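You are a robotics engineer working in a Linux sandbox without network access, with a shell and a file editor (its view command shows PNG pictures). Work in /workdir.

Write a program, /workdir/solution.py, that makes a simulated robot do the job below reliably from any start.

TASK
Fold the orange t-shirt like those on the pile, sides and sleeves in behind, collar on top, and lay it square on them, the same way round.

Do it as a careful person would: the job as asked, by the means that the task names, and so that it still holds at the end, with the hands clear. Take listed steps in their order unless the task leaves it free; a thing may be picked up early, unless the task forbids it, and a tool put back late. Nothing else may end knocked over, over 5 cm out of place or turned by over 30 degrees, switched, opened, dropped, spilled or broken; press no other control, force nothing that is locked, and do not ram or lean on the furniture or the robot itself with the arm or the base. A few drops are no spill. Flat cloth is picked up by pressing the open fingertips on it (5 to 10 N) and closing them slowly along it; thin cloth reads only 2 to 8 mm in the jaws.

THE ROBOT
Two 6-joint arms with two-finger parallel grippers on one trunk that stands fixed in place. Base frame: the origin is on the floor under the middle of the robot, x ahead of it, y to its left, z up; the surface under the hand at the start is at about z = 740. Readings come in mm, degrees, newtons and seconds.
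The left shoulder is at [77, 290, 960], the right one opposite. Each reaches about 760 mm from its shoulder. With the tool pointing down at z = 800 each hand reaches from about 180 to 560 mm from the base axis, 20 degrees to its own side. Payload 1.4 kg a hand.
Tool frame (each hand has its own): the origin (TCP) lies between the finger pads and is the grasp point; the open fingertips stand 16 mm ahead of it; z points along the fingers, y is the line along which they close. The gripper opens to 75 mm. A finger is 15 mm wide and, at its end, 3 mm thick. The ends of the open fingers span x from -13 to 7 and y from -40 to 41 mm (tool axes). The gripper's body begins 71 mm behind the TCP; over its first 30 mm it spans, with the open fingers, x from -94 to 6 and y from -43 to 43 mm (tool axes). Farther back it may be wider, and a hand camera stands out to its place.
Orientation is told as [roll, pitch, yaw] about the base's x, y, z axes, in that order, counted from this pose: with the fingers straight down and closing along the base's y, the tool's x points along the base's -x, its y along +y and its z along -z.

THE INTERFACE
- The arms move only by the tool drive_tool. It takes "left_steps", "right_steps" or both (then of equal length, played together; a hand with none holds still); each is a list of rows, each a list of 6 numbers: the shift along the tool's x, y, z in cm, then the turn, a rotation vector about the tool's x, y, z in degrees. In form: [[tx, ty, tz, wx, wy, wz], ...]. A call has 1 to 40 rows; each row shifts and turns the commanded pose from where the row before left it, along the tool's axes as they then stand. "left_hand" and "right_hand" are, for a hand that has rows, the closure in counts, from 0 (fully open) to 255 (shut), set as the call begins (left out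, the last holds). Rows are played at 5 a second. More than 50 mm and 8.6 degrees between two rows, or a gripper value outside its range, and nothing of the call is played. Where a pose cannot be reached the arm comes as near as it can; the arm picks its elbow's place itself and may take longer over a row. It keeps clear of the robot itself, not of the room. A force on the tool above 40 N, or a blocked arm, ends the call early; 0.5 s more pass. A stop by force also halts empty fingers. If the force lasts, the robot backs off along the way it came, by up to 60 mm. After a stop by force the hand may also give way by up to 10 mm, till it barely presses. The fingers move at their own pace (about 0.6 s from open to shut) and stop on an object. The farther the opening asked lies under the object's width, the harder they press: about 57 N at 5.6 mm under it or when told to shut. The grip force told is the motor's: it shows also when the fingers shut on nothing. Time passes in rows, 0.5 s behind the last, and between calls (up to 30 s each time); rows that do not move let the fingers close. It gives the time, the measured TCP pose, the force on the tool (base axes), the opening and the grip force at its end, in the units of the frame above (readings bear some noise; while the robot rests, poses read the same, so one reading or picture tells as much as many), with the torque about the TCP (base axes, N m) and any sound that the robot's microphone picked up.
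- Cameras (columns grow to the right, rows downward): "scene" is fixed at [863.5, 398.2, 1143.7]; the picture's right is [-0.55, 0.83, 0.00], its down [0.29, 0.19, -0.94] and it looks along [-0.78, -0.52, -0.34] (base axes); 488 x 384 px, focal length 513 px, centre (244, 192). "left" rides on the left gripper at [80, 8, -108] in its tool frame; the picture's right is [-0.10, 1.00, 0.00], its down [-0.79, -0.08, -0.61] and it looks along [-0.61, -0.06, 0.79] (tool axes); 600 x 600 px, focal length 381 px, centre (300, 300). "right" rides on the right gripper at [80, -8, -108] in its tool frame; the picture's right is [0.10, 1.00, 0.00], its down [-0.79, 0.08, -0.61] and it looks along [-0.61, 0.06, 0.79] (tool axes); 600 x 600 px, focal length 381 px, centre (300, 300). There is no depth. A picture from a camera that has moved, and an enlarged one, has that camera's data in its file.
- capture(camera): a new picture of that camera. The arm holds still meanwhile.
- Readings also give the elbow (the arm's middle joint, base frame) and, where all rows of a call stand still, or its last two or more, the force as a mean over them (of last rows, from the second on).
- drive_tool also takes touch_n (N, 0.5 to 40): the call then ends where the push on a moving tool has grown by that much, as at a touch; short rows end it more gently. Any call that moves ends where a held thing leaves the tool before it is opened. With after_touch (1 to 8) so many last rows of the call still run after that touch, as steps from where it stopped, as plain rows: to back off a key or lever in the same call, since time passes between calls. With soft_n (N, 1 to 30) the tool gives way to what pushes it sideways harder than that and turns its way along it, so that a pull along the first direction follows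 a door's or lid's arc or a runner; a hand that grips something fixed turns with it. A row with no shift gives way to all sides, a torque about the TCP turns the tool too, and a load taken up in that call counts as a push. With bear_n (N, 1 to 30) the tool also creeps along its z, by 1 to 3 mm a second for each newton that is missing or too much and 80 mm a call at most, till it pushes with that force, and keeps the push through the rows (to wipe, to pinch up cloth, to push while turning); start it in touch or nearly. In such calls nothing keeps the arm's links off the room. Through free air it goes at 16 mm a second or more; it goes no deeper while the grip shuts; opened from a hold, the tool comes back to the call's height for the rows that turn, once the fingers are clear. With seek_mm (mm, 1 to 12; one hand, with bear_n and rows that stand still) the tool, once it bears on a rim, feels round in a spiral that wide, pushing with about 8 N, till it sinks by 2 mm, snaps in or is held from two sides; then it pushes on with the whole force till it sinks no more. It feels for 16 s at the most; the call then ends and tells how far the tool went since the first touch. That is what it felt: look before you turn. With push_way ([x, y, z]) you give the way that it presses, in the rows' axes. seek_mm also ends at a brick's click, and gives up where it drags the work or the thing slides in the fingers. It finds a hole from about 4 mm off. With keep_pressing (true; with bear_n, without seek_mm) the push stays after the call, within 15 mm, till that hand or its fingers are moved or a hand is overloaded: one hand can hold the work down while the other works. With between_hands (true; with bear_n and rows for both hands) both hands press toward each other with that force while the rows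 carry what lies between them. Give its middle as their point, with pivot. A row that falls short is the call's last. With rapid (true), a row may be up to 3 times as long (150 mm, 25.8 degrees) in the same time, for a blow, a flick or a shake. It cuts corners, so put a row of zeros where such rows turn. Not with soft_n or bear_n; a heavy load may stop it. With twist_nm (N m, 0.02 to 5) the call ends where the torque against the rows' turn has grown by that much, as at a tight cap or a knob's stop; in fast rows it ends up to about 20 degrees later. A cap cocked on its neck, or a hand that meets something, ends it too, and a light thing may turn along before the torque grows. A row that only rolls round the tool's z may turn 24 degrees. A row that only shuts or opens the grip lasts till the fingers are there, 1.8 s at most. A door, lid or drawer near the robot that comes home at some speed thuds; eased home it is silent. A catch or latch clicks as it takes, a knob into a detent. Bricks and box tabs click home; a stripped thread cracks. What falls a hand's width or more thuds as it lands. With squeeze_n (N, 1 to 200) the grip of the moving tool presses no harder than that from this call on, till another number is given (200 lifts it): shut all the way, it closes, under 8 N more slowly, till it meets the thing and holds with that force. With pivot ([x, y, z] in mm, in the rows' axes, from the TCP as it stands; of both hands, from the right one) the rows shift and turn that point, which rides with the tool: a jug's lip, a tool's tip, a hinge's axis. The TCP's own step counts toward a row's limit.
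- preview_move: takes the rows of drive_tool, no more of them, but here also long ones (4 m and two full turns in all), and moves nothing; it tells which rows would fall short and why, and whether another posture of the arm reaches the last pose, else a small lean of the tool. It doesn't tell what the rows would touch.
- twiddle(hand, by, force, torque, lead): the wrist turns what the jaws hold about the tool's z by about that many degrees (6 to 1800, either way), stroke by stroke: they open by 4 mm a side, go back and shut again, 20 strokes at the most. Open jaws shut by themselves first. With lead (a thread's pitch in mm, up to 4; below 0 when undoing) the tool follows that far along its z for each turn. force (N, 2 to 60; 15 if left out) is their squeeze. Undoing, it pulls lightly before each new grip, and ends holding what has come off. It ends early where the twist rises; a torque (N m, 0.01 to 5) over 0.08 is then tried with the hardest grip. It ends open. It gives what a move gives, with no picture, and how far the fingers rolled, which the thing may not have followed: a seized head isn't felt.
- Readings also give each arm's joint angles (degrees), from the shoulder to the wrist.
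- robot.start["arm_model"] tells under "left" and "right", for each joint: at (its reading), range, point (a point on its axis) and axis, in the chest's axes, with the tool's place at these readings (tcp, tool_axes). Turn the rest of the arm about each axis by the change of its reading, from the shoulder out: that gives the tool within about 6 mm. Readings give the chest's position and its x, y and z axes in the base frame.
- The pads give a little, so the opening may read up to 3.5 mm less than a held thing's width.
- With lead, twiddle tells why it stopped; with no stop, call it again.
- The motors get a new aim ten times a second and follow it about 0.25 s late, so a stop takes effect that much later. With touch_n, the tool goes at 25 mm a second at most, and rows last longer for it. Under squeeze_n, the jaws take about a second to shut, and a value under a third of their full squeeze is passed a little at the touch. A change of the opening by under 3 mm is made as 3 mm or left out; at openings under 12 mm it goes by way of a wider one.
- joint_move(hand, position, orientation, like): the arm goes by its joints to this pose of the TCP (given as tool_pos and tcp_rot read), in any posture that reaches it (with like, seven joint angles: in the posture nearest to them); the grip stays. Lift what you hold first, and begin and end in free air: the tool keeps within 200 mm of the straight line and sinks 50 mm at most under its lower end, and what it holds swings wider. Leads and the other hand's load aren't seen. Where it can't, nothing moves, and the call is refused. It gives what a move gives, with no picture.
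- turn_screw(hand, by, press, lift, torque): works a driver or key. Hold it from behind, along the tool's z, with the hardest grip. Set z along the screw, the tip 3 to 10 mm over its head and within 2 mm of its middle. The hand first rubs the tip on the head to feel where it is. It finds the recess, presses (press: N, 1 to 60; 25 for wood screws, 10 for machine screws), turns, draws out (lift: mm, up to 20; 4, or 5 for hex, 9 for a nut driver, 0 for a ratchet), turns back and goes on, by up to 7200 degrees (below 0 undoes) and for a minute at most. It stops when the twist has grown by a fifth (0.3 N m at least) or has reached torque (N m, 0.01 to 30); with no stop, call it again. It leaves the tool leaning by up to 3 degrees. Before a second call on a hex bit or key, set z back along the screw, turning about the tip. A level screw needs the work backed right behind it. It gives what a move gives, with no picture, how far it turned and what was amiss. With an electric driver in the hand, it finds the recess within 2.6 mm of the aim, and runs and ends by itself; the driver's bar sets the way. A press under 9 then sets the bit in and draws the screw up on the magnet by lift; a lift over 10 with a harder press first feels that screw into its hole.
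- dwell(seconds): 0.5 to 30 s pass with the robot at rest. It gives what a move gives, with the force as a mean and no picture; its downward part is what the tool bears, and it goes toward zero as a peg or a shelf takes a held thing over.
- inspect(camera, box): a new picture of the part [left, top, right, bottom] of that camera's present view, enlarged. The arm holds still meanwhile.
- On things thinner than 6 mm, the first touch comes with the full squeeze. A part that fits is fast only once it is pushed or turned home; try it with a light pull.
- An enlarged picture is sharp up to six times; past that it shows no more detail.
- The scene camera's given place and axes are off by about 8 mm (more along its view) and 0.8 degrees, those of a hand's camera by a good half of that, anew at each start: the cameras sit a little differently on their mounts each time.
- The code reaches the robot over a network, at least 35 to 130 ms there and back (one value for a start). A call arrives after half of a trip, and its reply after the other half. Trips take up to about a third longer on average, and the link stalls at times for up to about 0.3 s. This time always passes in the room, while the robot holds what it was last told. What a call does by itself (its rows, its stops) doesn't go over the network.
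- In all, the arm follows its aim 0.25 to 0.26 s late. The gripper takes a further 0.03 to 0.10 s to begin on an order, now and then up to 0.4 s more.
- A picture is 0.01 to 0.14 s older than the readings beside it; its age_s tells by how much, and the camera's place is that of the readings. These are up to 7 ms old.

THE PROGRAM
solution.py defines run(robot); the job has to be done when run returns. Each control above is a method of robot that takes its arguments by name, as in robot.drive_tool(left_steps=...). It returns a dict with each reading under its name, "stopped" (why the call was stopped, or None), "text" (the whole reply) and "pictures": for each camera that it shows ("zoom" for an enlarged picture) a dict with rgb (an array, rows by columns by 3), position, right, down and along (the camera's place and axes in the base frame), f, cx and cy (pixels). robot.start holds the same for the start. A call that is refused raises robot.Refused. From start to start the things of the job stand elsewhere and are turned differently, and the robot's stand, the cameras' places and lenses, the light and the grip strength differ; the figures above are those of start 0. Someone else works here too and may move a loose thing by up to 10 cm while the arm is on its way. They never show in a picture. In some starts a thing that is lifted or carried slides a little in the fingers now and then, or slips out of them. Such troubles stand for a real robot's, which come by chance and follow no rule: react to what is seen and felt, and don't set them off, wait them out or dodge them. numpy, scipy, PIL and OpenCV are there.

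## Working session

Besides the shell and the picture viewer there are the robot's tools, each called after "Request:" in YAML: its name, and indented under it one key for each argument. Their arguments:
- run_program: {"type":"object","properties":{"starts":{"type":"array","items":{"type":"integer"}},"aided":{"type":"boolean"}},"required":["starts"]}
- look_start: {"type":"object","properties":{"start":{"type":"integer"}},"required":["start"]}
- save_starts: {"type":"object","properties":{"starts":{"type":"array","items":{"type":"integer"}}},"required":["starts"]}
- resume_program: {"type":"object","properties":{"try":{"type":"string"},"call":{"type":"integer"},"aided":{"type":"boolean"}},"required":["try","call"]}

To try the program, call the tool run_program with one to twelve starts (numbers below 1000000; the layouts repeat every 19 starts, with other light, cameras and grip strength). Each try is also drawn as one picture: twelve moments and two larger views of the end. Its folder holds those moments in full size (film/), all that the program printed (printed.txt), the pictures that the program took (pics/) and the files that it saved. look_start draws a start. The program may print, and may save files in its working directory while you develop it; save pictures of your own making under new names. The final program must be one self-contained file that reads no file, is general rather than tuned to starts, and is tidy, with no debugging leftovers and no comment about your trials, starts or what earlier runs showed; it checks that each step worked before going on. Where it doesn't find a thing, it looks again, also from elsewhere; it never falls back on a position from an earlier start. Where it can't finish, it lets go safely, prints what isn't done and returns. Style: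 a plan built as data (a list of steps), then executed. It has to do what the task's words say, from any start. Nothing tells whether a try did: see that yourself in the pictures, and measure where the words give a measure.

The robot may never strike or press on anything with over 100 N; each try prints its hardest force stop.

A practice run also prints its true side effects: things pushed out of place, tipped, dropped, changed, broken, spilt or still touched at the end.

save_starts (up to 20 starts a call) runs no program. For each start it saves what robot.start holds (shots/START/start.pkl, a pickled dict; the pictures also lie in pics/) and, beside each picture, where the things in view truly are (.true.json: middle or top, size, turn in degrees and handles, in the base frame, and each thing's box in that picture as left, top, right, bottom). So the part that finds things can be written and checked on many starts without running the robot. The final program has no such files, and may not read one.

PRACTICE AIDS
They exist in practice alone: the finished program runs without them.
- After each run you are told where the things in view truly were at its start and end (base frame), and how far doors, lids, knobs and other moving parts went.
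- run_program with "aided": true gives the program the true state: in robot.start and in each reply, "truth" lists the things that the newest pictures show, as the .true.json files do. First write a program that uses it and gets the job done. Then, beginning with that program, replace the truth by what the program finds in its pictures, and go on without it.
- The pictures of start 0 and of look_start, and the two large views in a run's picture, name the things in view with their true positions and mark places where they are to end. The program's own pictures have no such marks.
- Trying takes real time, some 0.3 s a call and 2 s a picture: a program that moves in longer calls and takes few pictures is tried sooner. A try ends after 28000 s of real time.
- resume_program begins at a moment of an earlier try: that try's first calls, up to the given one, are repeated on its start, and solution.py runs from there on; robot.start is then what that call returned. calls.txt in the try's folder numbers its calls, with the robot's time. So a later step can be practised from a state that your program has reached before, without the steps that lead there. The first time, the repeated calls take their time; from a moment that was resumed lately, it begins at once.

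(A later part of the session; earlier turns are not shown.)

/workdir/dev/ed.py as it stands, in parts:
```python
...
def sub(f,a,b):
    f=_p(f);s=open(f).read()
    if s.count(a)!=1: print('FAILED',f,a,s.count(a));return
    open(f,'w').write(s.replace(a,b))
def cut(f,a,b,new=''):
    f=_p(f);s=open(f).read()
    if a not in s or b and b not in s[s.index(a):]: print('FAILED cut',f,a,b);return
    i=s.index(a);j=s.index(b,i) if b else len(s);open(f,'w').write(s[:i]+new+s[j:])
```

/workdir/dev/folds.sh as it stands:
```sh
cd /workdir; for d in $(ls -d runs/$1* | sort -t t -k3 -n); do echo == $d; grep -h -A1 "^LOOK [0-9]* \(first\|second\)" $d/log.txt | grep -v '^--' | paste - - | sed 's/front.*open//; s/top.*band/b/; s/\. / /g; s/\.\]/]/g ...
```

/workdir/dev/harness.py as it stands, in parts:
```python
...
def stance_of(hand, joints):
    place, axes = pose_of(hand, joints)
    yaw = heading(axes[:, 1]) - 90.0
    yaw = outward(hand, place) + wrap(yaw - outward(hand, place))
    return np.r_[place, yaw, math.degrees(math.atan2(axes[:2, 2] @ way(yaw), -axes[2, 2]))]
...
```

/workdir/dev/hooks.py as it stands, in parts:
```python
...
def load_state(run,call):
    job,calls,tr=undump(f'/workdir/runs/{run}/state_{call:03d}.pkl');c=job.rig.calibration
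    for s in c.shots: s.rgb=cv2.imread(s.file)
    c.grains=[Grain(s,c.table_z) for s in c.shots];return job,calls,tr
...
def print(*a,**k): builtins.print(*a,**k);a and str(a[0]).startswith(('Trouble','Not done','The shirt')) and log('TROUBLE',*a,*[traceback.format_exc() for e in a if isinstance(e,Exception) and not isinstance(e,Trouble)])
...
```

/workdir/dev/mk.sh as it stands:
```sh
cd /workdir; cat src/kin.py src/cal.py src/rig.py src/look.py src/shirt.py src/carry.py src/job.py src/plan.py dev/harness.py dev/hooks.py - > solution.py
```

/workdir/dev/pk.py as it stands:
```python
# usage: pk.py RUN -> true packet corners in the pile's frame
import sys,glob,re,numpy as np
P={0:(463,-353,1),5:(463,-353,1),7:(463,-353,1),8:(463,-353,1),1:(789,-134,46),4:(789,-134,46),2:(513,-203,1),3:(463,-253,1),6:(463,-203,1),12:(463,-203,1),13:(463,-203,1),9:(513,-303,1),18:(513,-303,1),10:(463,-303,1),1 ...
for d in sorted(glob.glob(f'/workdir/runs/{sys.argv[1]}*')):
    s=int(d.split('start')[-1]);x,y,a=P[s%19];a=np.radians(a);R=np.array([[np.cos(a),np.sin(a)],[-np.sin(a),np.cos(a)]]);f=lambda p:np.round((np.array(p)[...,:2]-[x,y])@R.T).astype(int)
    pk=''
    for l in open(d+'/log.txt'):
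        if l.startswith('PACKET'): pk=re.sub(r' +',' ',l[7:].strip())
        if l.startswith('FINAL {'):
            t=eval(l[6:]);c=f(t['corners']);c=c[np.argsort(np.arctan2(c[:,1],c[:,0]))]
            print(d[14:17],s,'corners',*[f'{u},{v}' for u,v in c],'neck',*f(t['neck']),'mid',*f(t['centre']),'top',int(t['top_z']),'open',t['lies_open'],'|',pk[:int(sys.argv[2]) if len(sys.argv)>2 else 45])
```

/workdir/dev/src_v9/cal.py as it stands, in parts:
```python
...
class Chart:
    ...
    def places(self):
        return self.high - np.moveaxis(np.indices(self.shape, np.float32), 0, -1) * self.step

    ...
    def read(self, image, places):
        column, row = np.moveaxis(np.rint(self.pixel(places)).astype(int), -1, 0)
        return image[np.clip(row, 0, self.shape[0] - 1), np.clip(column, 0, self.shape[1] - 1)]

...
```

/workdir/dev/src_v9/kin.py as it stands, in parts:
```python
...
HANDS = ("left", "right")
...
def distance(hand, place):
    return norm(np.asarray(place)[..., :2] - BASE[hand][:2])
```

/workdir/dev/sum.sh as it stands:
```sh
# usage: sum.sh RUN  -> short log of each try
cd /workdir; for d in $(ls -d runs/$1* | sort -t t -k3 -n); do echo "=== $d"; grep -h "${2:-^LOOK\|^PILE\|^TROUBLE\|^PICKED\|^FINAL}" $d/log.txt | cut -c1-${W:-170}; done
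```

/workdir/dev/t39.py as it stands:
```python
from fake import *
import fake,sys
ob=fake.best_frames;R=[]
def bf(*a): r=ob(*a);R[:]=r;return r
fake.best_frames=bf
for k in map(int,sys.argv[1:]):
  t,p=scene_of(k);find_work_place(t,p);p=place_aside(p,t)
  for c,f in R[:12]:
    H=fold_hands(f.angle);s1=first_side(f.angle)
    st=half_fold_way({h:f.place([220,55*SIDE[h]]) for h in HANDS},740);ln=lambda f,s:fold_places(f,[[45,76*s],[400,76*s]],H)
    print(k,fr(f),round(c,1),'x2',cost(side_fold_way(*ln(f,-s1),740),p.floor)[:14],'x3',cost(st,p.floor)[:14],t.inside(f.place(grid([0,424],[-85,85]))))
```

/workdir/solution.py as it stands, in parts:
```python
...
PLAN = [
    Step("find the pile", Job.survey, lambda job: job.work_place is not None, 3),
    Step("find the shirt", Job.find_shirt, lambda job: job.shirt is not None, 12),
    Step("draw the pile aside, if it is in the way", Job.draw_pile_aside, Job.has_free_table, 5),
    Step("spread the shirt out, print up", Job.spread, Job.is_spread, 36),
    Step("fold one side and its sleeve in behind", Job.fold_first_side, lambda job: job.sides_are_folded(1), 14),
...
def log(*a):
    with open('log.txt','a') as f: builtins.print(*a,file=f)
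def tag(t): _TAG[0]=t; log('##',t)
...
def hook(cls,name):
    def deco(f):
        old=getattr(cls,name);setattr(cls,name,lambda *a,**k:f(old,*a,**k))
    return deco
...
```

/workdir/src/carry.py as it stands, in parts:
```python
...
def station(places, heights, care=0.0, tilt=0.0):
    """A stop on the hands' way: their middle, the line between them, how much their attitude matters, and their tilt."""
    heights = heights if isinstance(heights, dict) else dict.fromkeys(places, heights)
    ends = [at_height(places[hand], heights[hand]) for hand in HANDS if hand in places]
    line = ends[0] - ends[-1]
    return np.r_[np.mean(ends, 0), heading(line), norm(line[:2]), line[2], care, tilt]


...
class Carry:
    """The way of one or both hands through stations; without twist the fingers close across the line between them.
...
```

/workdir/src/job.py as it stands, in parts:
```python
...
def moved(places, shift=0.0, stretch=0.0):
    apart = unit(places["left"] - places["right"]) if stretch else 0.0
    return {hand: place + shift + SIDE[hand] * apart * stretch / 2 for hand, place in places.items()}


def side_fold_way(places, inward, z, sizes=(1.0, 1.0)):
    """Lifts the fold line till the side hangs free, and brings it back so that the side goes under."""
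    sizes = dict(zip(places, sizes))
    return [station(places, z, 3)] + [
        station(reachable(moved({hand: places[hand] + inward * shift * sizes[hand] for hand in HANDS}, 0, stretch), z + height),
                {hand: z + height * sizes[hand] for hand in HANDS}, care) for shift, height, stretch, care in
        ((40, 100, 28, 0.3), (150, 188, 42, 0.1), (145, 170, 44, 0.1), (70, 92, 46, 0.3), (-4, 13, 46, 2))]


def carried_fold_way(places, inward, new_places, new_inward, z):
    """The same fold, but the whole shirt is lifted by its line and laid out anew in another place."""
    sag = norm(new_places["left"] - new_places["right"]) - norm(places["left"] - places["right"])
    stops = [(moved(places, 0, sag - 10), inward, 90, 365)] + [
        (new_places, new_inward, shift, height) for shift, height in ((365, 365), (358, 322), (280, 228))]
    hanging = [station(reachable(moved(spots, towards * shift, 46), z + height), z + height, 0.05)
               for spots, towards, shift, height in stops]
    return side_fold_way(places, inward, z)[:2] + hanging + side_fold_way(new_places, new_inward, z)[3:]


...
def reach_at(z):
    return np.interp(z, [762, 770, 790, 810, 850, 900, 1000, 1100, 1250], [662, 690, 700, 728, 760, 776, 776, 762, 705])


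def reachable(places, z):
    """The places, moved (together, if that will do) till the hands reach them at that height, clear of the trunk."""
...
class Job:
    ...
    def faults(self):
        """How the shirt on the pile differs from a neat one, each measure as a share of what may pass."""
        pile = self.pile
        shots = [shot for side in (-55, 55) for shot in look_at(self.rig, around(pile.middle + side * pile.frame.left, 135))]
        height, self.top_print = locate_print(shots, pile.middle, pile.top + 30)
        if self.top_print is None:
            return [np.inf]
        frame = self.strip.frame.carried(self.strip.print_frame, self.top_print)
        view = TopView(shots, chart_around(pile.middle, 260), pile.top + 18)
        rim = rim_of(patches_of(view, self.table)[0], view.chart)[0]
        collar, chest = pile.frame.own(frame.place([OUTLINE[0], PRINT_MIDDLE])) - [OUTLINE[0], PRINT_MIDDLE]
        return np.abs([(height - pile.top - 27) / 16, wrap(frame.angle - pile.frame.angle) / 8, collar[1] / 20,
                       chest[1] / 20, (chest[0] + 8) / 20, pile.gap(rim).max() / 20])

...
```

```bash
cd /workdir; python3 dev/pk.py 039; python3 dev/pk.py 038; python3 dev/pk.py 037; python3 dev/pk.py 036; grep -h -i "faults" runs/03[6-9]*/printed.txt 2>/dev/null | head -50; ls
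```

```text
039 1064 corners -119,-78 78,-95 82,75 -105,92 neck 99 -1 mid -20 -5 top 824 open 0.27 | 1.0 rise 36 [ 8.8 -0.2] 2.0 out 16 collar/rig
039 1065 corners -25,-12 -16,182 -210,182 -226,36 neck -9 84 mid -120 95 top 822 open 0.27 | 1.03 rise 37 [ 2.5 -9.9] -4.5 out 21 collar/r
039 1065 corners -124,-79 85,-78 48,112 -142,68 neck 77 18 mid -33 4 top 821 open 0.27 | 0.84 rise 36 [ 2.4 -9.8] -4.5 out 15 collar/r
039 1066 corners -109,-70 113,-70 111,101 -114,89 neck 111 13 mid -16 8 top 821 open 0.29 | 0.79 rise 37 [-19.1 17.5] 0.0 out 16 collar/r
039 1074 corners -119,-84 82,-78 67,72 -119,101 neck 66 14 mid -38 10 top 833 open 0.27 | 1.6 rise 41 [10.3 -5.2] 8.0 out 18 collar/rig
039 1080 corners -112,-79 103,-91 98,82 -111,83 neck 108 0 mid -13 -2 top 823 open 0.28 | 0.53 rise 34 [-9.2 -8.1] 2.5 out 11 collar/ri
038 1045 corners -106,-85 83,-94 65,92 -102,102 neck 95 -7 mid -26 7 top 831 open 0.28 | 0.9 rise 38 [ 0.9 -4.6] -6.5 out 18 collar/ri
038 1046 corners -31,-27 -12,175 -208,183 -236,43 neck -6 76 mid -124 93 top 824 open 0.28 | 0.86 rise 41 [-1.7 -9.2] -2.5 out 17 collar/r
038 1048 corners -117,-77 93,-84 89,87 -111,91 neck 93 4 mid -22 1 top 818 open 0.27 | 0.78 rise 32 [-0. -2.6] -1.0 out 11 collar/ri
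038 1049 corners -3,-14 -3,178 -207,178 -218,27 neck 4 83 mid -110 88 top 823 open 0.28 | 0.76 rise 37 [-6.8 -7.2] -2.5 out 15 collar/r
038 1055 corners -105,-74 72,-65 82,84 -108,88 neck 53 33 mid -33 11 top 844 open 0.23 | 1.18 rise 46 [14.2 1.1] 0.5 out 11 collar/rig
038 1062 corners 77,-9 63,174 -124,165 -133,25 neck 79 88 mid -30 88 top 828 open 0.26 | 1.31 rise 40 [ 6.8 -0.2] -3.0 out 26 collar/r
dev
pics
runs
shots
solution.py
src
start0
```

```bash
cd /workdir; sh dev/mk.sh </dev/null; cd dev; time python3 t39.py 11; cd ..; sh dev/sum.sh 039_start1075 '^LOOK\|^PILE\|^TROUBLE\|^PICKED\|^##' | head -70; sh dev/folds.sh 039_start1075
```

```text
11 [ 530 -110]@-68 16.4 x2 8 x3 <the arms woul [354.4 421.6 -34.5  32.7]
11 [ 520 -110]@-62 17.4 x2 6 x3 <the arms woul [365.  414.5 -41.6   7.9]
11 [ 520 -110]@-56 18.2 x2 7 x3 <the arms woul [377.4 411.  -38.   -4.4]
11 [ 530 -130]@-16 19.6 x2 <the right han x3 8 [434.  352.6  62.7 -18.6]
11 [ 540 -110]@-74 19.9 x2 9 x3 <the hands wou [345.6 426.9 -25.7  55.7]
11 [550 -50]@86 22.3 x2 11 x3 <the hands wou [ 91.  -38.  368.6 239.5]
11 [ 520 -100]@-50 23.0 x2 7 x3 58s [382.7 398.6 -39.8 -23.9]
11 [ 530 -130]@-24 23.2 x2 10 x3 14 [437.5 373.9  41.5 -22.1]
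11 [ 540 -100]@-80 23.4 x2 10 x3 <the hands wou [317.3 416.3 -29.2  69.8]
11 [540 -80]@-86 26.9 x2 11 x3 <the hands wou [283.7 395.1 -36.3  75.1]
11 [490   0]@44 28.2 x2 11 x3 18s [177.6   6.2 168.8  -2.7]
11 [550 -60]@92 29.1 x2 12 x3 <the hands wou [ 75.1 -41.6 386.2 269.6]
=== runs/039_start1075
##   survey real 0
PILE [ 131.2 -576.9] -44.5 [  5.5 207.5 -91.3  89.3] 775.2 table 740.2 WORK [ 530. -140.] -24.0
##   find_shirt real 50
LOOK 15 find_s mid [ 399.4 -330.9] front 0 print 0.06 open 0.24 top 813.0 held [] band 0
##   spread real 70
PICKED [3.0, 2.7]
LOOK 36 spread mid [ 600.4 -157.8] -123 front 1 print 0.99 open 0.66 top 773.0 held [None] band 0 
##   spread real 331
PICKED [4.6, 3.4]
LOOK 53 spread mid [ 587.5 -186.7] front 1 print 0.58 open 0.61 top 785.0 held [1] band 0
##   spread real 565
PICKED [2.7, 2.7]
LOOK 69 spread mid [ 478.1 -244. ] -125 front 1 print 0.96 open 0.73 top 771.0 held [None] band 0 
##   spread real 762
PICKED [3.0, 3.4]
LOOK 84 spread mid [ 393.5 -305.6] -60 front 1 print 0.97 open 0.77 top 776.0 held [-1] band 1 
##   spread real 922
PICKED [2.7, 3.0]
LOOK 104 spread mid [ 549.7 -206.8] -76 front 1 print 0.98 open 0.91 top 771.0 held [1] band 1 
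##   first_side real 1106
PICKED [3.8, 3.0]
LOOK 118 first_ mid [ 532.  -159.2] -25 front 1 print 0.95 open 0.72 top 771.0 held [] band 1 
##   second_side real 1249
PICKED [3.0, 3.4]
LOOK 129 second mid [ 519.3 -143.5] -23 front 1 print 0.71 open 0.43 top 777.0 held [] band 0 
##   spread real 1357
PICKED [3.0, 3.8]
LOOK 153 spread mid [ 644.2 -168.9] -74 front 1 print 0.83 open 0.62 top 785.0 held [1] band 0 
##   spread real 1630
PICKED [3.8, 3.0]
LOOK 170 spread mid [ 426.5 -305.4] -66 front 1 print 0.99 open 0.93 top 765.0 held [-1] band 1 
##   first_side real 1787
PICKED [4.2, 3.4]
LOOK 181 first_ mid [ 525.1 -155.8] -24 front 1 print 0.9 open 0.69 top 770.0 held [] band 1 
##   second_side real 1963
PICKED [3.0, 2.7]
LOOK 192 second mid [ 521.3 -160.1] -21 front 1 print 0.77 open 0.45 top 777.0 held [] band 1 
== runs/039_start1075
118 first_ [532 -159.2] -25 0.72 b 1 	 ends [10 438] [-1 438] [10 437] [4 431] [16 425] edges [-82 168] [-84 227] [-84 153] [-84 152] [-84 155] pr [153.9 -3.9]
129 second [519.3 -143.5] -23 0.43 b 0 	 ends [16 421] [10 422] [18 432] [25 413] [nan nan] edges [-87 54] [-86 59] [-87 61] [-82 66] [-80 65] pr [147.7 2.9]
181 first_ [525.1 -155.8] -24 0.69 b 1 	 ends [-2 431] [0 433] [12 434] [12 426] [17 422] edges [-77 159] [-79 219] [-82 142] [-82 141] [-85 138] pr [148.6 -6 ]
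192 second [521.3 -160.1] -21 0.45 b 1 	 ends [193 406] [-2 410] [17 421] [13 428] [20 423] edges [-66 80] [-60 82] [-69 87] [-75 85] [-79 81] pr [144.1 -7.7]
real	0m28.813s
user	0m24.982s
sys	0m3.976s
```

```bash
cd /workdir; grep -A22 "^##   second_side" runs/039_start1075/log.txt | cut -c1-200; echo; grep -A22 "^##   second_side" runs/039_start1064/log.txt | cut -c1-200 | head -22; grep -h "^PILE " runs/03[89]*/log.txt | cut -c1-140
```

```text
##   second_side real 1249
CARRY cost 6.7 [(1, ('left', 'right'))]
    [391 -15 737 -25  16] [ 719 -169  737    5   44]
    [366 -36 813 -27  16] [ 713 -213  843    3   44]
    [ 325 -106  880  -32   31] [ 669 -324  936  -17   44]
    [ 326 -103  866  -32   31] [ 672 -319  917  -17   44]
    [348 -52 807 -29  16] [ 707 -247  835  -14   44]
    [342 -14 747 -25   0] [ 711 -186  751  -10   44]
119 real 1253 sim 258.9  | l18 [385 -13 782 -25  14] miss [ 6 -2 10] F [ 1.1 -1.2 -0.5] w 44.5 | r18 [ 721 -170  792  -25   55] miss [-2  1  0] F [-0.8 -0.8  0.3] w 44.1
120 real 1254 sim 260.5  | l5 [390 -17 765 -25  16] miss [ 1  2 -4] F [-0.3 -0.2  1.7] w 44.5 | r5 [ 721 -169  766    5   45] miss [-2  0 -5] F [-1.5  0.3  1.1] w 44.1
121 real 1261 sim 262.0  | l4 [389 -14 744 -25  16] miss [ -7  10 -23] F [-1.3  1.   8.4] w 44.5 | r4 [ 719 -167  735    5   46] miss [-29  -5 -36] F [-0.9  0.3  6.5] w 44.1
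122 real 1303 sim 267.6  | l1 [392 -15 744 -25  17] miss [-10  12 -23] F [-1.   0.5 10. ] w 3.0 | r1 [ 722 -167  740    5   48] miss [-31  -5 -42] F [-0.9 -0.2  5.2] w 3.4
123 real 1313 sim 268.6  | l2 [391 -17 752 -26  16] miss [ 0  2 -5] F [-1.1  0.7 -0.3] w 3.0 | r2 [ 726 -168  763    5   46] miss [ -8   0 -16] F [-5.4 -1.2  0.9] w 3.4
PINCH 44 l3.0 r3.4
PICKED [3.0, 3.4]
124 real 1335 sim 271.9  | l13 [356 -26 753 -25   4] miss [-14  12  -6] F [ 0.   1.1 -0.1] w 3.0 | r13 [ 705 -184  751  -10   43] miss [ 7 -3 -1] F [-7.1 -0.8  1.4] w 3.4
125 real 1342 sim 272.9  | l1 [346 -16 752 -25   1] miss [-4  2 -6] F [-0.6  0.8  0.7] w 20.1 | r1 [ 709 -182  753   -9   44] miss [ 2 -5 -3] F [-2.2 -0.3  0.6] w 19.8
126 real 1349 sim 274.0  | l2 [340 -11 799 -25  -1] miss [ 2 -3  2] F [-0.4  1.5 -1.2] w 20.1 | r2 [ 716 -183  823  -10   46] miss [ -4  -4 -17] F [-2.1  0.  -0.2] w 19.8
127 real 1353 sim 278.3  | l18 [ 367  137 1260  103  -52] miss [ 0  2 -4] F [ 0.4 -0.6 -1.1] w 74.9 | r18 [ 351 -186 1175 -105  -31] miss [ 0 -1  1] F [0.4 0.  1.3] w 74.9
LOOK 129 second mid [ 519.3 -143.5] -23 front 1 print 0.71 open 0.43 top 777.0 held [] band 0 
  ends [ 16. 421.] [ 10. 422.] [ 18. 432.] [ 25. 413.] [nan nan] edges [-87.  54.] [-86.  59.] [-87.  61.] [-82.  66.] [-80.  65.] pr [147.7   2.9]
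##   spread real 1357
CARRY cost 7.1 [(1, ('left', 'right'))]
--
##   second_side real 1963
CARRY cost 4.8 [(1, ('left', 'right'))]
    [387 -15 740 -23  16] [ 711 -155  740   -8   44]
    [361 -37 816 -25  16] [ 706 -200  846  -10   44]
    [ 322 -109  883  -31   31] [ 664 -311  939  -16   44]
    [ 322 -105  869  -30   31] [ 667 -306  920  -15   44]
    [344 -53 810 -27  16] [ 701 -233  838  -12   44]
    [343 -15 750 -23   8] [ 710 -172  754   -8   44]
182 real 1967 sim 414.4  | l17 [386 -15 799 -23  16] miss [ 1  0 -4] F [ 0.1 -0.1  0. ] w 44.5 | r17 [ 712 -156  798  -23   55] miss [-2  2 -3] F [-4.2 -1.4  1. ] w 44.1
183 real 1969 sim 415.7  | l3 [386 -16 768 -23  16] miss [ 0  0 -4] F [-0.8  0.5 -0.1] w 44.5 | r3 [ 716 -154  775   -8   46] miss [ -5  -1 -11] F [-1.9 -0.9 -0.5] w 44.1
184 real 1975 sim 417.1  | l4 [382 -12 741 -23  16] miss [ -6   7 -17] F [0.7 1.8 5.3] w 44.5 | r4 [ 710 -156  738   -8   47] miss [-29  -4 -39] F [2.1 0.8 7.1] w 44.1
185 real 1985 sim 418.9  | l1 [383 -15 741 -24  16] miss [ -8   9 -18] F [-0.8  0.5  7.3] w 3.0 | r1 [ 712 -156  742   -9   47] miss [-32  -3 -43] F [-0.2  0.1  7. ] w 2.7
186 real 1992 sim 420.2  | l2 [384 -15 750 -24  16] miss [2 0 0] F [ 2.8 -1.3 -1.3] w 3.0 | r2 [ 721 -154  771   -8   47] miss [-10  -1 -21] F [-4.8 -1.2  1.4] w 2.7
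PINCH 44 l3.0 r2.7
PICKED [3.0, 2.7]
187 real 2010 sim 423.3  | l12 [357 -26 755 -23  12] miss [-15  10  -5] F [ 2.9 -1.   0.8] w 3.0 | r12 [ 704 -169  754   -8   43] miss [ 6 -3  0] F [-2.8  0.2  0. ] w 3.0
188 real 2015 sim 424.4  | l1 [347 -17 753 -23   9] miss [-5  2 -2] F [ 0.2 -0.   0.5] w 19.8 | r1 [ 706 -169  752   -8   44] miss [ 3 -3  2] F [-2.2 -0.3  0.8] w 19.8
189 real 2019 sim 425.4  | l2 [343 -13 803 -23   7] miss [ 0 -2  2] F [ 2.2 -1.4 -0.8] w 19.8 | r2 [ 715 -169  826   -8   46] miss [ -5  -3 -17] F [-5.1 -1.1  1.3] w 19.8
190 real 2023 sim 429.7  | l18 [ 339  137 1268  104  -53] miss [ 0  1 -1] F [ 0.6 -0.5 -0.9] w 74.5 | r18 [ 345 -279 1151 -127  -41] miss [2 0 2] F [ 0.2 -0.3  1. ] w 74.5
LOOK 192 second mid [ 521.3 -160.1] -21 front 1 print 0.77 open 0.45 top 777.0 held [] band 1 
  ends [193. 406.] [ -2. 410.] [ 17. 421.] [ 13. 428.] [ 20. 423.] edges [-66.  80.] [-60.  82.] [-69.  87.] [-75.  85.] [-79.  81.] pr [144.1  -7.7]
DONE None

##   second_side real 1515
CARRY cost 4.0 [(1, ('left', 'right'))]
    [643  99 740  16  38] [295  -3 740  16   0]
    [644 144 846  18  38] [272  21 816  18   0]
    [616 259 939  23  38] [242  97 883  23  16]
    [618 254 920  23  38] [242  94 869  23   8]
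    [643 177 837  20  38] [257  40 810   5 -15]
    [666 101 753  16  44] [273 -13 750   1 -15]
127 real 1518 sim 265.6  | l17 [641  98 794  16  38] miss [1 1 0] F [-3.1  2.   0.9] w 44.0 | r17 [295   0 797  16   0] miss [ 0 -3 -3] F [0.4 0.8 0.3] w 44.0
128 real 1519 sim 266.4  | l1 [643  98 766  16  38] miss [ 0  1 -2] F [1.1 0.9 1.2] w 44.0 | r1 [294  -1 767  16   0] miss [ 0 -2 -4] F [0.9 1.2 0.2] w 44.0
129 real 1524 sim 267.8  | l4 [639  96 740  16  39] miss [-17   7 -31] F [-2.6  0.7  5.9] w 44.0 | r4 [294  -4 741  16   0] miss [ -3  -8 -13] F [ 0.3 -0.1  7.9] w 44.0
130 real 1555 sim 273.3  | l1 [641  96 740  16  39] miss [-19   8 -31] F [-1.8  0.9  5.4] w 2.8 | r1 [293  -4 741  17   0] miss [ -3  -8 -13] F [-0.7 -0.6  7.9] w 4.0
131 real 1560 sim 274.3  | l2 [644  98 759  16  39] miss [-1  0 -9] F [-3.9  1.6  0.6] w 2.8 | r2 [292  -4 746  17  -1] miss [3 1 4] F [ 0.3 -0.1 -1.2] w 4.0
PINCH 44 l2.8 r4.0
PICKED [2.8, 4.0]
132 real 1578 sim 278.1  | l16 [658  97 752  15  42] miss [8 4 1] F [-6.3  2.5  1.2] w 2.8 | r16 [287  -6 750   1 -12] miss [-14  -7   0] F [1.9 0.9 2.4] w 4.0
133 real 1584 sim 279.0  | l1 [661  96 754  15  43] miss [5 5 0] F [-3.2  1.1  0.8] w 20.0 | r1 [282 -10 747   1 -13] miss [-9 -2  3] F [1.3 1.2 1.4] w 20.0
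134 real 1589 sim 280.0  | l2 [671  97 819  16  45] miss [ -5   4 -10] F [-3.   2.2  0.3] w 20.0 | r2 [277 -16 799   1 -15] miss [-4  4  5] F [-0.3 -0.5  0.8] w 20.0
135 real 1594 sim 283.7  | l15 [ 363  214 1108  101  -36] miss [0 0 1] F [-0.9 -0.1  0.4] w 75.2 | r15 [ 340  -77 1275  -93  -50] miss [-1  0 -2] F [ 0.8 -0.2  0.5] w 74.4
LOOK 137 second mid [464.9 108.2] 15 front 1 print 0.94 open 0.5 top 772.0 held [] band 1 
  ends [  9. 427.] [ -2. 428.] [  7. 428.] [  4. 424.] [  8. 423.] edges [-82.  83.] [-83.  83.] [-82.  84.] [-83.  82.] [-87.  86.] pr [146.7  -4.2]
##   and_lay real 1597
PILE [ 469.2 -336.1] 3.5 [  3.  223.  -90.   92.7] 773.2 table 738.9 WORK [470. 110.] 16.0
PILE [ 777.5 -139.7] 47.0 [  4.  220.5 -91.3  91. ] 775.7 table 739.9 WORK [490. 150.] 16.0
PILE [ 496.1 -224.7] -2.0 [  2.5 225.5 -91.   92.3] 774.9 table 739.9 WORK [500. 120.] 16.0
PILE [ 451.3 -265.7] 0.0 [  3.  226.5 -91.   90. ] 776.5 table 740.3 WORK [480. 120.] 16.0
PILE [ 773.8 -144.9] 46.0 [  5.5 224.5 -90.7  90. ] 776.0 table 739.0 WORK [500. 150.] 16.0
PILE [ 449.2 -206.7] 1.0 [  3.5 226.5 -92.3  91. ] 774.3 table 739.4 WORK [470. 120.] 16.0
PILE [ 500.2 -302.3] 2.0 [  1.  223.5 -91.7  93.3] 775.4 table 740.6 WORK [490. 120.] 16.0
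PILE [ 457.8 -294.2] 3.5 [  3.  223.5 -90.7  91.3] 775.0 table 740.0 WORK [470. 110.] 16.0
PILE [ 131.2 -573.2] -43.0 [  4.  218.  -92.3  89.3] 778.7 table 741.3 WORK [480.   0.] 48.0
PILE [609.7 104.9] 46.5 [  5.  226.5 -89.7  91.7] 777.1 table 740.4 WORK [510. 180.] 16.0
PILE [ 525.  -236.4] 3.5 [  1.5 226.  -92.   92.3] 773.1 table 738.5 WORK [500. 130.] 16.0
PILE [ 723.4 -184.5] 49.5 [  4.5 224.5 -90.3  91. ] 774.9 table 738.3 WORK [460. 130.] 24.0
PILE [ 467.9 -336.8] 3.5 [  3.  224.5 -91.3  92.7] 774.6 table 739.2 WORK [470. 110.] 16.0
PILE [ 771.4 -137.1] 47.0 [  5.  224.5 -91.3  90.7] 777.5 table 740.6 WORK [500. 150.] 16.0
PILE [ 491.5 -227.4] -2.0 [  4.  226.  -89.7  91.7] 773.3 table 738.1 WORK [500. 120.] 16.0
PILE [ 457.6 -297.4] 3.5 [  2.  224.5 -91.7  91.7] 776.2 table 741.2 WORK [470. 110.] 16.0
PILE [ 131.2 -576.9] -44.5 [  5.5 207.5 -91.3  89.3] 775.2 table 740.2 WORK [ 530. -140.] -24.0
PILE [ 518.4 -236.6] 3.5 [  3.  225.  -91.7  90.7] 775.1 table 738.0 WORK [500. 130.] 16.0
```

```bash
cd /workdir; cp -r src dev/src_v10; cat > /tmp/e.py <<'EOF'
exec(open('dev/ed.py').read())
cut('job','    sizes = dict(zip(places, sizes))','def carried_fold_way','''    sizes, stations = dict(zip(places, sizes)), [station(places, z, 3)]
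    for shift, height, stretch, care in ((40, 100, 28, 0.3), (150, 188, 42, 0.1), (145, 170, 44, 0.1), (70, 92, 46, 0.3), (-4, 13, 46, 2)):
        spots = reachable(moved({hand: places[hand] + inward * shift * sizes[hand] for hand in HANDS}, 0, stretch), z + max(height, 32))
        far = {hand: distance(hand, spots[hand]) > reach_at(z) + 6 for hand in HANDS}
        stations.append(station(spots, {hand: z + max(height * sizes[hand], 32 * far[hand]) for hand in HANDS}, care))
    return stations


''')
sub('job','(chest[0] + 8) / 20','(chest[0] + 2) / 21')
EOF
cat dev/ed.py; python3 /tmp/e.py; sed -n 12,28p src/job.py
```

```text
def _p(f): return '/workdir/'+(f if '.' in f else f'src/{f}.py')
def sub(f,a,b):
    f=_p(f);s=open(f).read()
    if s.count(a)!=1: print('FAILED',f,a,s.count(a));return
    open(f,'w').write(s.replace(a,b))
def cut(f,a,b,new=''):
    f=_p(f);s=open(f).read()
    if a not in s or b and b not in s[s.index(a):]: print('FAILED cut',f,a,b);return
    i=s.index(a);j=s.index(b,i) if b else len(s);open(f,'w').write(s[:i]+new+s[j:])

def side_fold_way(places, inward, z, sizes=(1.0, 1.0)):
    """Lifts the fold line till the side hangs free, and brings it back so that the side goes under."""
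    sizes, stations = dict(zip(places, sizes)), [station(places, z, 3)]
    for shift, height, stretch, care in ((40, 100, 28, 0.3), (150, 188, 42, 0.1), (145, 170, 44, 0.1), (70, 92, 46, 0.3), (-4, 13, 46, 2)):
        spots = reachable(moved({hand: places[hand] + inward * shift * sizes[hand] for hand in HANDS}, 0, stretch), z + max(height, 32))
        far = {hand: distance(hand, spots[hand]) > reach_at(z) + 6 for hand in HANDS}
        stations.append(station(spots, {hand: z + max(height * sizes[hand], 32 * far[hand]) for hand in HANDS}, care))
    return stations


def carried_fold_way(places, inward, new_places, new_inward, z):
    """The same fold, but the whole shirt is lifted by its line and laid out anew in another place."""
    sag = norm(new_places["left"] - new_places["right"]) - norm(places["left"] - places["right"])
    stops = [(moved(places, 0, sag - 10), inward, 90, 365)] + [
        (new_places, new_inward, shift, height) for shift, height in ((365, 365), (358, 322), (280, 228))]
    hanging = [station(reachable(moved(spots, towards * shift, 46), z + height), z + height, 0.05)
```

```bash
cd /workdir; sh dev/mk.sh </dev/null; cat > dev/t40.py <<'EOF'
from fake import *
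import fake,sys
class Stop(BaseException): pass
def pk(s,rig,*a):
    print('CARRY',round(float(s.cost),1),s.pinches)
    for i in s.marks: print('   ',*[np.round(stance_of(h,t[i])).astype(int) for h,t in s.tracks.items()])
    raise Stop
Carry.pick_up=pk
job,_,_=load_state(sys.argv[1],int(sys.argv[2]))
job.measure_pile=lambda *a:None
try: getattr(job,sys.argv[3])()
except Stop: pass
EOF
cd dev; python3 t40.py 039_start1075 118 fold_second_side; python3 t40.py 039_start1075 181 fold_second_side;  python3 t40.py 039_start1075 170 fold_first_side; grep -A10 "^##   first_side" ../runs/039_start1075/log.txt | cut -c1-100 | tail -10
```

```text
CARRY 6.9 [(1, ('left', 'right'))]
    [391 -15 737 -25  16] [ 719 -169  737    5   44]
    [366 -36 813 -27  16] [ 713 -213  843  -27   55]
    [ 325 -106  880  -32   31] [ 669 -324  936  -32   55]
    [ 326 -103  866  -32   31] [ 672 -319  917  -32   55]
    [348 -52 807 -29  16] [ 707 -247  835  -29   55]
    [366  -8 747 -25  16] [ 735 -180  769  -10   55]
CARRY 5.1 [(1, ('left', 'right'))]
    [387 -15 740 -23  16] [ 711 -155  740   -8   44]
    [361 -37 816 -25  16] [ 706 -200  846  -10   44]
    [ 322 -109  883  -31   31] [ 664 -311  939  -16   44]
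    [ 322 -105  869  -30   31] [ 667 -306  920  -15   44]
    [344 -53 810 -27  16] [ 701 -233  838  -12   44]
    [367  -3 750 -23   8] [ 734 -160  772   -8   55]
CARRY 11.4 [(1, ('left', 'right'))]
    [ 280 -152  740  -66   16] [ 433 -500  740  -66    0]
    [ 311 -123  840  -66   16] [ 476 -497  840  -66   16]
    [ 360 -110 1105  -66   44] [ 518 -470 1105  -51   55]
    [ 384  170 1105  -24   31] [ 753    8 1105   16   96]
    [ 393  170 1062  -24   24] [ 762    8 1062   16   96]
    [415 135 968 -24   8] [784 -27 968  13  86]
    [367  11 910 -24   8] [ 734 -150  910   -9   67]
    [336 -57 832 -24   8] [ 705 -219  832  -24   55]
    [ 306 -125  753  -24    8] [ 675 -287  753  -24   38]
CARRY cost 11.4 [(1, ('left', 'right'))]
    [ 280 -152  740  -66   16] [ 433 -500  740  -66    0]
    [ 311 -123  840  -66   16] [ 476 -497  840  -66   16]
    [ 360 -110 1105  -66   44] [ 518 -470 1105  -51   55]
    [ 384  170 1105  -24   31] [ 753    8 1105   16   96]
    [ 393  170 1062  -24   24] [ 762    8 1062   16   96]
    [415 135 968 -24   8] [784 -27 968  13  86]
    [367  11 910 -24   8] [ 734 -150  910   -9   67]
    [336 -57 832 -24   8] [ 705 -219  832  -24   55]
    [ 306 -125  753  -24    8] [ 675 -287  753  -24   38]
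```

```bash
cd /workdir; cat > dev/r3.py <<'EOF'
CAP=2500
class _Cap(BaseException): pass
@hook(Job,'attempt')
def _(old,s,action):
    name=action.__name__ if action.__name__!='<lambda>' else 'hooked'
    if time.time()-_T0>CAP+{'fold_second_side':120,'draw_pile_nearer':300,'fold_and_lay':400,'push_pile_back':800}.get(name,0): raise _Cap
    tag(f"  {name.replace('fold_','').ljust(6,'_')} real {time.time()-_T0:.0f}")
    old(s,getattr(Job,name))
_run=run
def run(robot):
    try: _run(robot)
    except _Cap: log('DONE capped')
EOF
sh dev/mk.sh < dev/r3.py; python3 -c "
import os;os.chdir('/tmp');exec(open('/workdir/solution.py').read());print([s.action.__name__ for s in PLAN])"
```

```text
['survey', 'find_shirt', 'draw_pile_aside', 'spread', 'fold_first_side', 'fold_second_side', 'draw_pile_nearer', 'fold_and_lay', 'push_pile_back']
```

Request:
run_program:
  starts: [1087,1094,1098,1100,1093,1085]
  aided: true

```text
start 1087: the program ran to its end; ended at 570 s after 270 calls; force stops 0; side effects: party tee pile was pushed out of place; picture: runs/040_start1087/film.png
truly, at the start (base frame, mm): orange t-shirt middle [513.0, 196.0, 766.0], its own corners (two of the hem, then the upper outer ends) [[531.0, 201.0, 741.0], [470.0, 229.0, 741.0], [432.0, 245.0, 745.0], [609.0, 174.0, 741.0]], the middle of its top edge [446.0, 290.0, 741.0], 24% lying open
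truly, at the end (base frame, mm): orange t-shirt middle [504.0, 234.0, 745.0], its own corners (two of the hem, then the upper outer ends) [[716.0, 383.0, 742.0], [433.0, 480.0, 752.0], [246.0, 224.0, 747.0], [652.0, 33.0, 746.0]], the middle of its top edge [432.0, 57.0, 742.0], 92% lying open

start 1094: the program crashed; ended at 660 s after 436 calls; force stops 0; side effects: party tee pile was pushed out of place; party tee pile was pushed out of place; picture: runs/040_start1094/film.png
truly, at the start (base frame, mm): orange t-shirt middle [415.0, -329.0, 766.0], its own corners (two of the hem, then the upper outer ends) [[422.0, -346.0, 741.0], [441.0, -282.0, 741.0], [452.0, -241.0, 745.0], [407.0, -428.0, 741.0]], the middle of its top edge [498.0, -249.0, 741.0], 24% lying open; folded orange t-shirt middle [148.0, -577.0, 771.0], turned -134.0 degrees; folded orange t-shirt middle [150.0, -573.0, 750.0], turned -136.0 degrees
truly, at the end (base frame, mm): orange t-shirt middle [581.0, -149.0, 749.0], its own corners (two of the hem, then the upper outer ends) [[387.0, -31.0, 742.0], [378.0, -86.0, 741.0], [685.0, -153.0, 741.0], [648.0, -220.0, 747.0]], the middle of its top edge [756.0, -223.0, 742.0], 48% lying open
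'NoneType' object has no attribute 'follow'
Trouble: 'NoneType' object has no attribute 'follow'
Trouble: 'NoneType' object has no attribute 'follow'
Trouble: 'NoneType' object has no attribute 'follow'
Trouble: 'NoneType' object has no attribute 'follow'
Trouble: 'NoneType' object has no attribute 'follow'
Trouble: 'NoneType' object has no attribute 'follow'
Trouble: 'NoneType' object has no attribute 'follow'
Trouble: 'NoneType' object has no attribute 'follow'
Trouble: 'NoneType' object has no attribute 'follow'
Trouble: 'NoneType' object has no attribute 'follow'
Trouble: 'NoneType' object has no attribute 'follow'
Trouble: 'NoneType' object has no attribute 'follow'
Trouble: 'NoneType' object has no attribute 'follow'
Trouble: 'NoneType' object has no attribute 'follow'
Trouble: 'NoneType' object has no attribute 'follow'
Trouble: 'NoneType' object has no attribute 'follow'
Trouble: 'NoneType' object has no attribute 'follow'
Trouble: 'NoneType' object has no attribute 'follow'
Trouble: 'NoneType' object has no attribute 'follow'
Trouble: 'NoneType' object has no attribute 'follow'
Trouble: 'NoneType' object has no attribute 'follow'
Trouble: 'NoneType' object has no attribute 'follow'
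Trouble: 'NoneType' object has no attribute 'follow'
Trouble: 'NoneType' object has no attribute 'follow'
Traceback (most recent call last):
  File "solution.py", line 2036, in run
    try: _run(robot)
         ~~~~^^^^^^^
  File "solution.py", line 1885, in run
    left = execute(PLAN, job)[:-1] + execute(TIDYING, job)
                                     ~~~~~~~^^^^^^^^^^^^^^
  File "solution.py", line 1876, in execute
    left = list(itertools.takewhile(lambda step: not step.is_done(job), plan[::-1]))[::-1]
           ~~~~^^^^^^^^^^^^^^^^^^^^^^^^^^^^^^^^^^^^^^^^^^^^^^^^^^^^^^^^^^^^^^^^^^^^^
  File "solution.py", line 1876, in <lambda>
    left = list(itertools.takewhile(lambda step: not step.is_done(job), plan[::-1]))[::-1]
                                                     ~~~~~~~~~~~~^^^^^
  File "solution.py", line 1778, in pile_is_in_place
    return not self.pile_as_found or norm(self.pile.middle - self.pile_as_found.middle) < 22
                                          ^^^^^^^^^^^^^^^^
AttributeError: 'NoneType' object has no attribute 'middle'

start 1098: the program ran to its end; ended at 574 s after 266 calls; force stops 0; side effects: party tee pile was pushed out of place; picture: runs/040_start1098/film.png
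truly, at the start (base frame, mm): orange t-shirt middle [287.0, 449.0, 766.0], its own corners (two of the hem, then the upper outer ends) [[306.0, 451.0, 741.0], [251.0, 488.0, 741.0], [215.0, 511.0, 745.0], [378.0, 411.0, 741.0]], the middle of its top edge [237.0, 552.0, 741.0], 24% lying open; folded orange t-shirt middle [612.0, 113.0, 771.0], turned -44.0 degrees; folded orange t-shirt middle [609.0, 114.0, 750.0], turned -46.0 degrees
truly, at the end (base frame, mm): orange t-shirt middle [434.0, 233.0, 750.0], its own corners (two of the hem, then the upper outer ends) [[219.0, 292.0, 742.0], [287.0, 129.0, 691.0], [529.0, 104.0, 741.0], [482.0, 341.0, 741.0]], the middle of its top edge [600.0, 295.0, 742.0], 66% lying open

start 1100: the program ran to its end; ended at 610 s after 276 calls; force stops 0; side effects: none; picture: runs/040_start1100/film.png
truly, at the start (base frame, mm): orange t-shirt middle [401.0, 89.0, 766.0], its own corners (two of the hem, then the upper outer ends) [[420.0, 91.0, 741.0], [366.0, 129.0, 741.0], [331.0, 153.0, 745.0], [491.0, 49.0, 741.0]], the middle of its top edge [355.0, 194.0, 741.0], 24% lying open
truly, at the end (base frame, mm): orange t-shirt middle [684.0, -224.0, 798.0], its own corners (two of the hem, then the upper outer ends) [[719.0, -137.0, 786.0], [790.0, -202.0, 792.0], [709.0, -164.0, 802.0], [696.0, -191.0, 788.0]], the middle of its top edge [773.0, -159.0, 783.0], 27% lying open
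The shirt lies folded on the pile.

start 1093: the program ran to its end; ended at 290 s after 142 calls; force stops 0; side effects: none; picture: runs/040_start1093/film.png
truly, at the start (base frame, mm): orange t-shirt middle [498.0, 52.0, 766.0], its own corners (two of the hem, then the upper outer ends) [[513.0, 40.0, 741.0], [500.0, 106.0, 741.0], [492.0, 147.0, 745.0], [536.0, -40.0, 741.0]], the middle of its top edge [537.0, 160.0, 741.0], 24% lying open; folded orange t-shirt middle [463.0, -303.0, 771.0], turned -89.0 degrees; folded orange t-shirt middle [461.0, -300.0, 750.0], turned -91.0 degrees
truly, at the end (base frame, mm): orange t-shirt middle [443.0, -295.0, 799.0], its own corners (two of the hem, then the upper outer ends) [[509.0, -293.0, 798.0], [505.0, -309.0, 789.0], [498.0, -239.0, 795.0], [488.0, -318.0, 804.0]], the middle of its top edge [551.0, -303.0, 784.0], 25% lying open; folded orange t-shirt middle [463.0, -303.0, 771.0], turned -89.0 degrees
The shirt lies folded on the pile.

start 1085: the program ran to its end; ended at 333 s after 153 calls; force stops 0; side effects: none; picture: runs/040_start1085/film.png
truly, at the start (base frame, mm): orange t-shirt middle [483.0, 260.0, 766.0], its own corners (two of the hem, then the upper outer ends) [[502.0, 256.0, 741.0], [461.0, 308.0, 741.0], [434.0, 341.0, 745.0], [559.0, 196.0, 741.0]], the middle of its top edge [467.0, 374.0, 741.0], 24% lying open; folded orange t-shirt middle [513.0, -203.0, 771.0], turned -89.0 degrees; folded orange t-shirt middle [511.0, -200.0, 750.0], turned -91.0 degrees
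truly, at the end (base frame, mm): orange t-shirt middle [495.0, -198.0, 797.0], its own corners (two of the hem, then the upper outer ends) [[548.0, -202.0, 791.0], [558.0, -249.0, 801.0], [552.0, -140.0, 799.0], [574.0, -222.0, 787.0]], the middle of its top edge [614.0, -214.0, 783.0], 27% lying open; folded orange t-shirt middle [513.0, -203.0, 771.0], turned -89.0 degrees; folded orange t-shirt middle [511.0, -200.0, 750.0], turned -91.0 degrees
The shirt lies folded on the pile.
```

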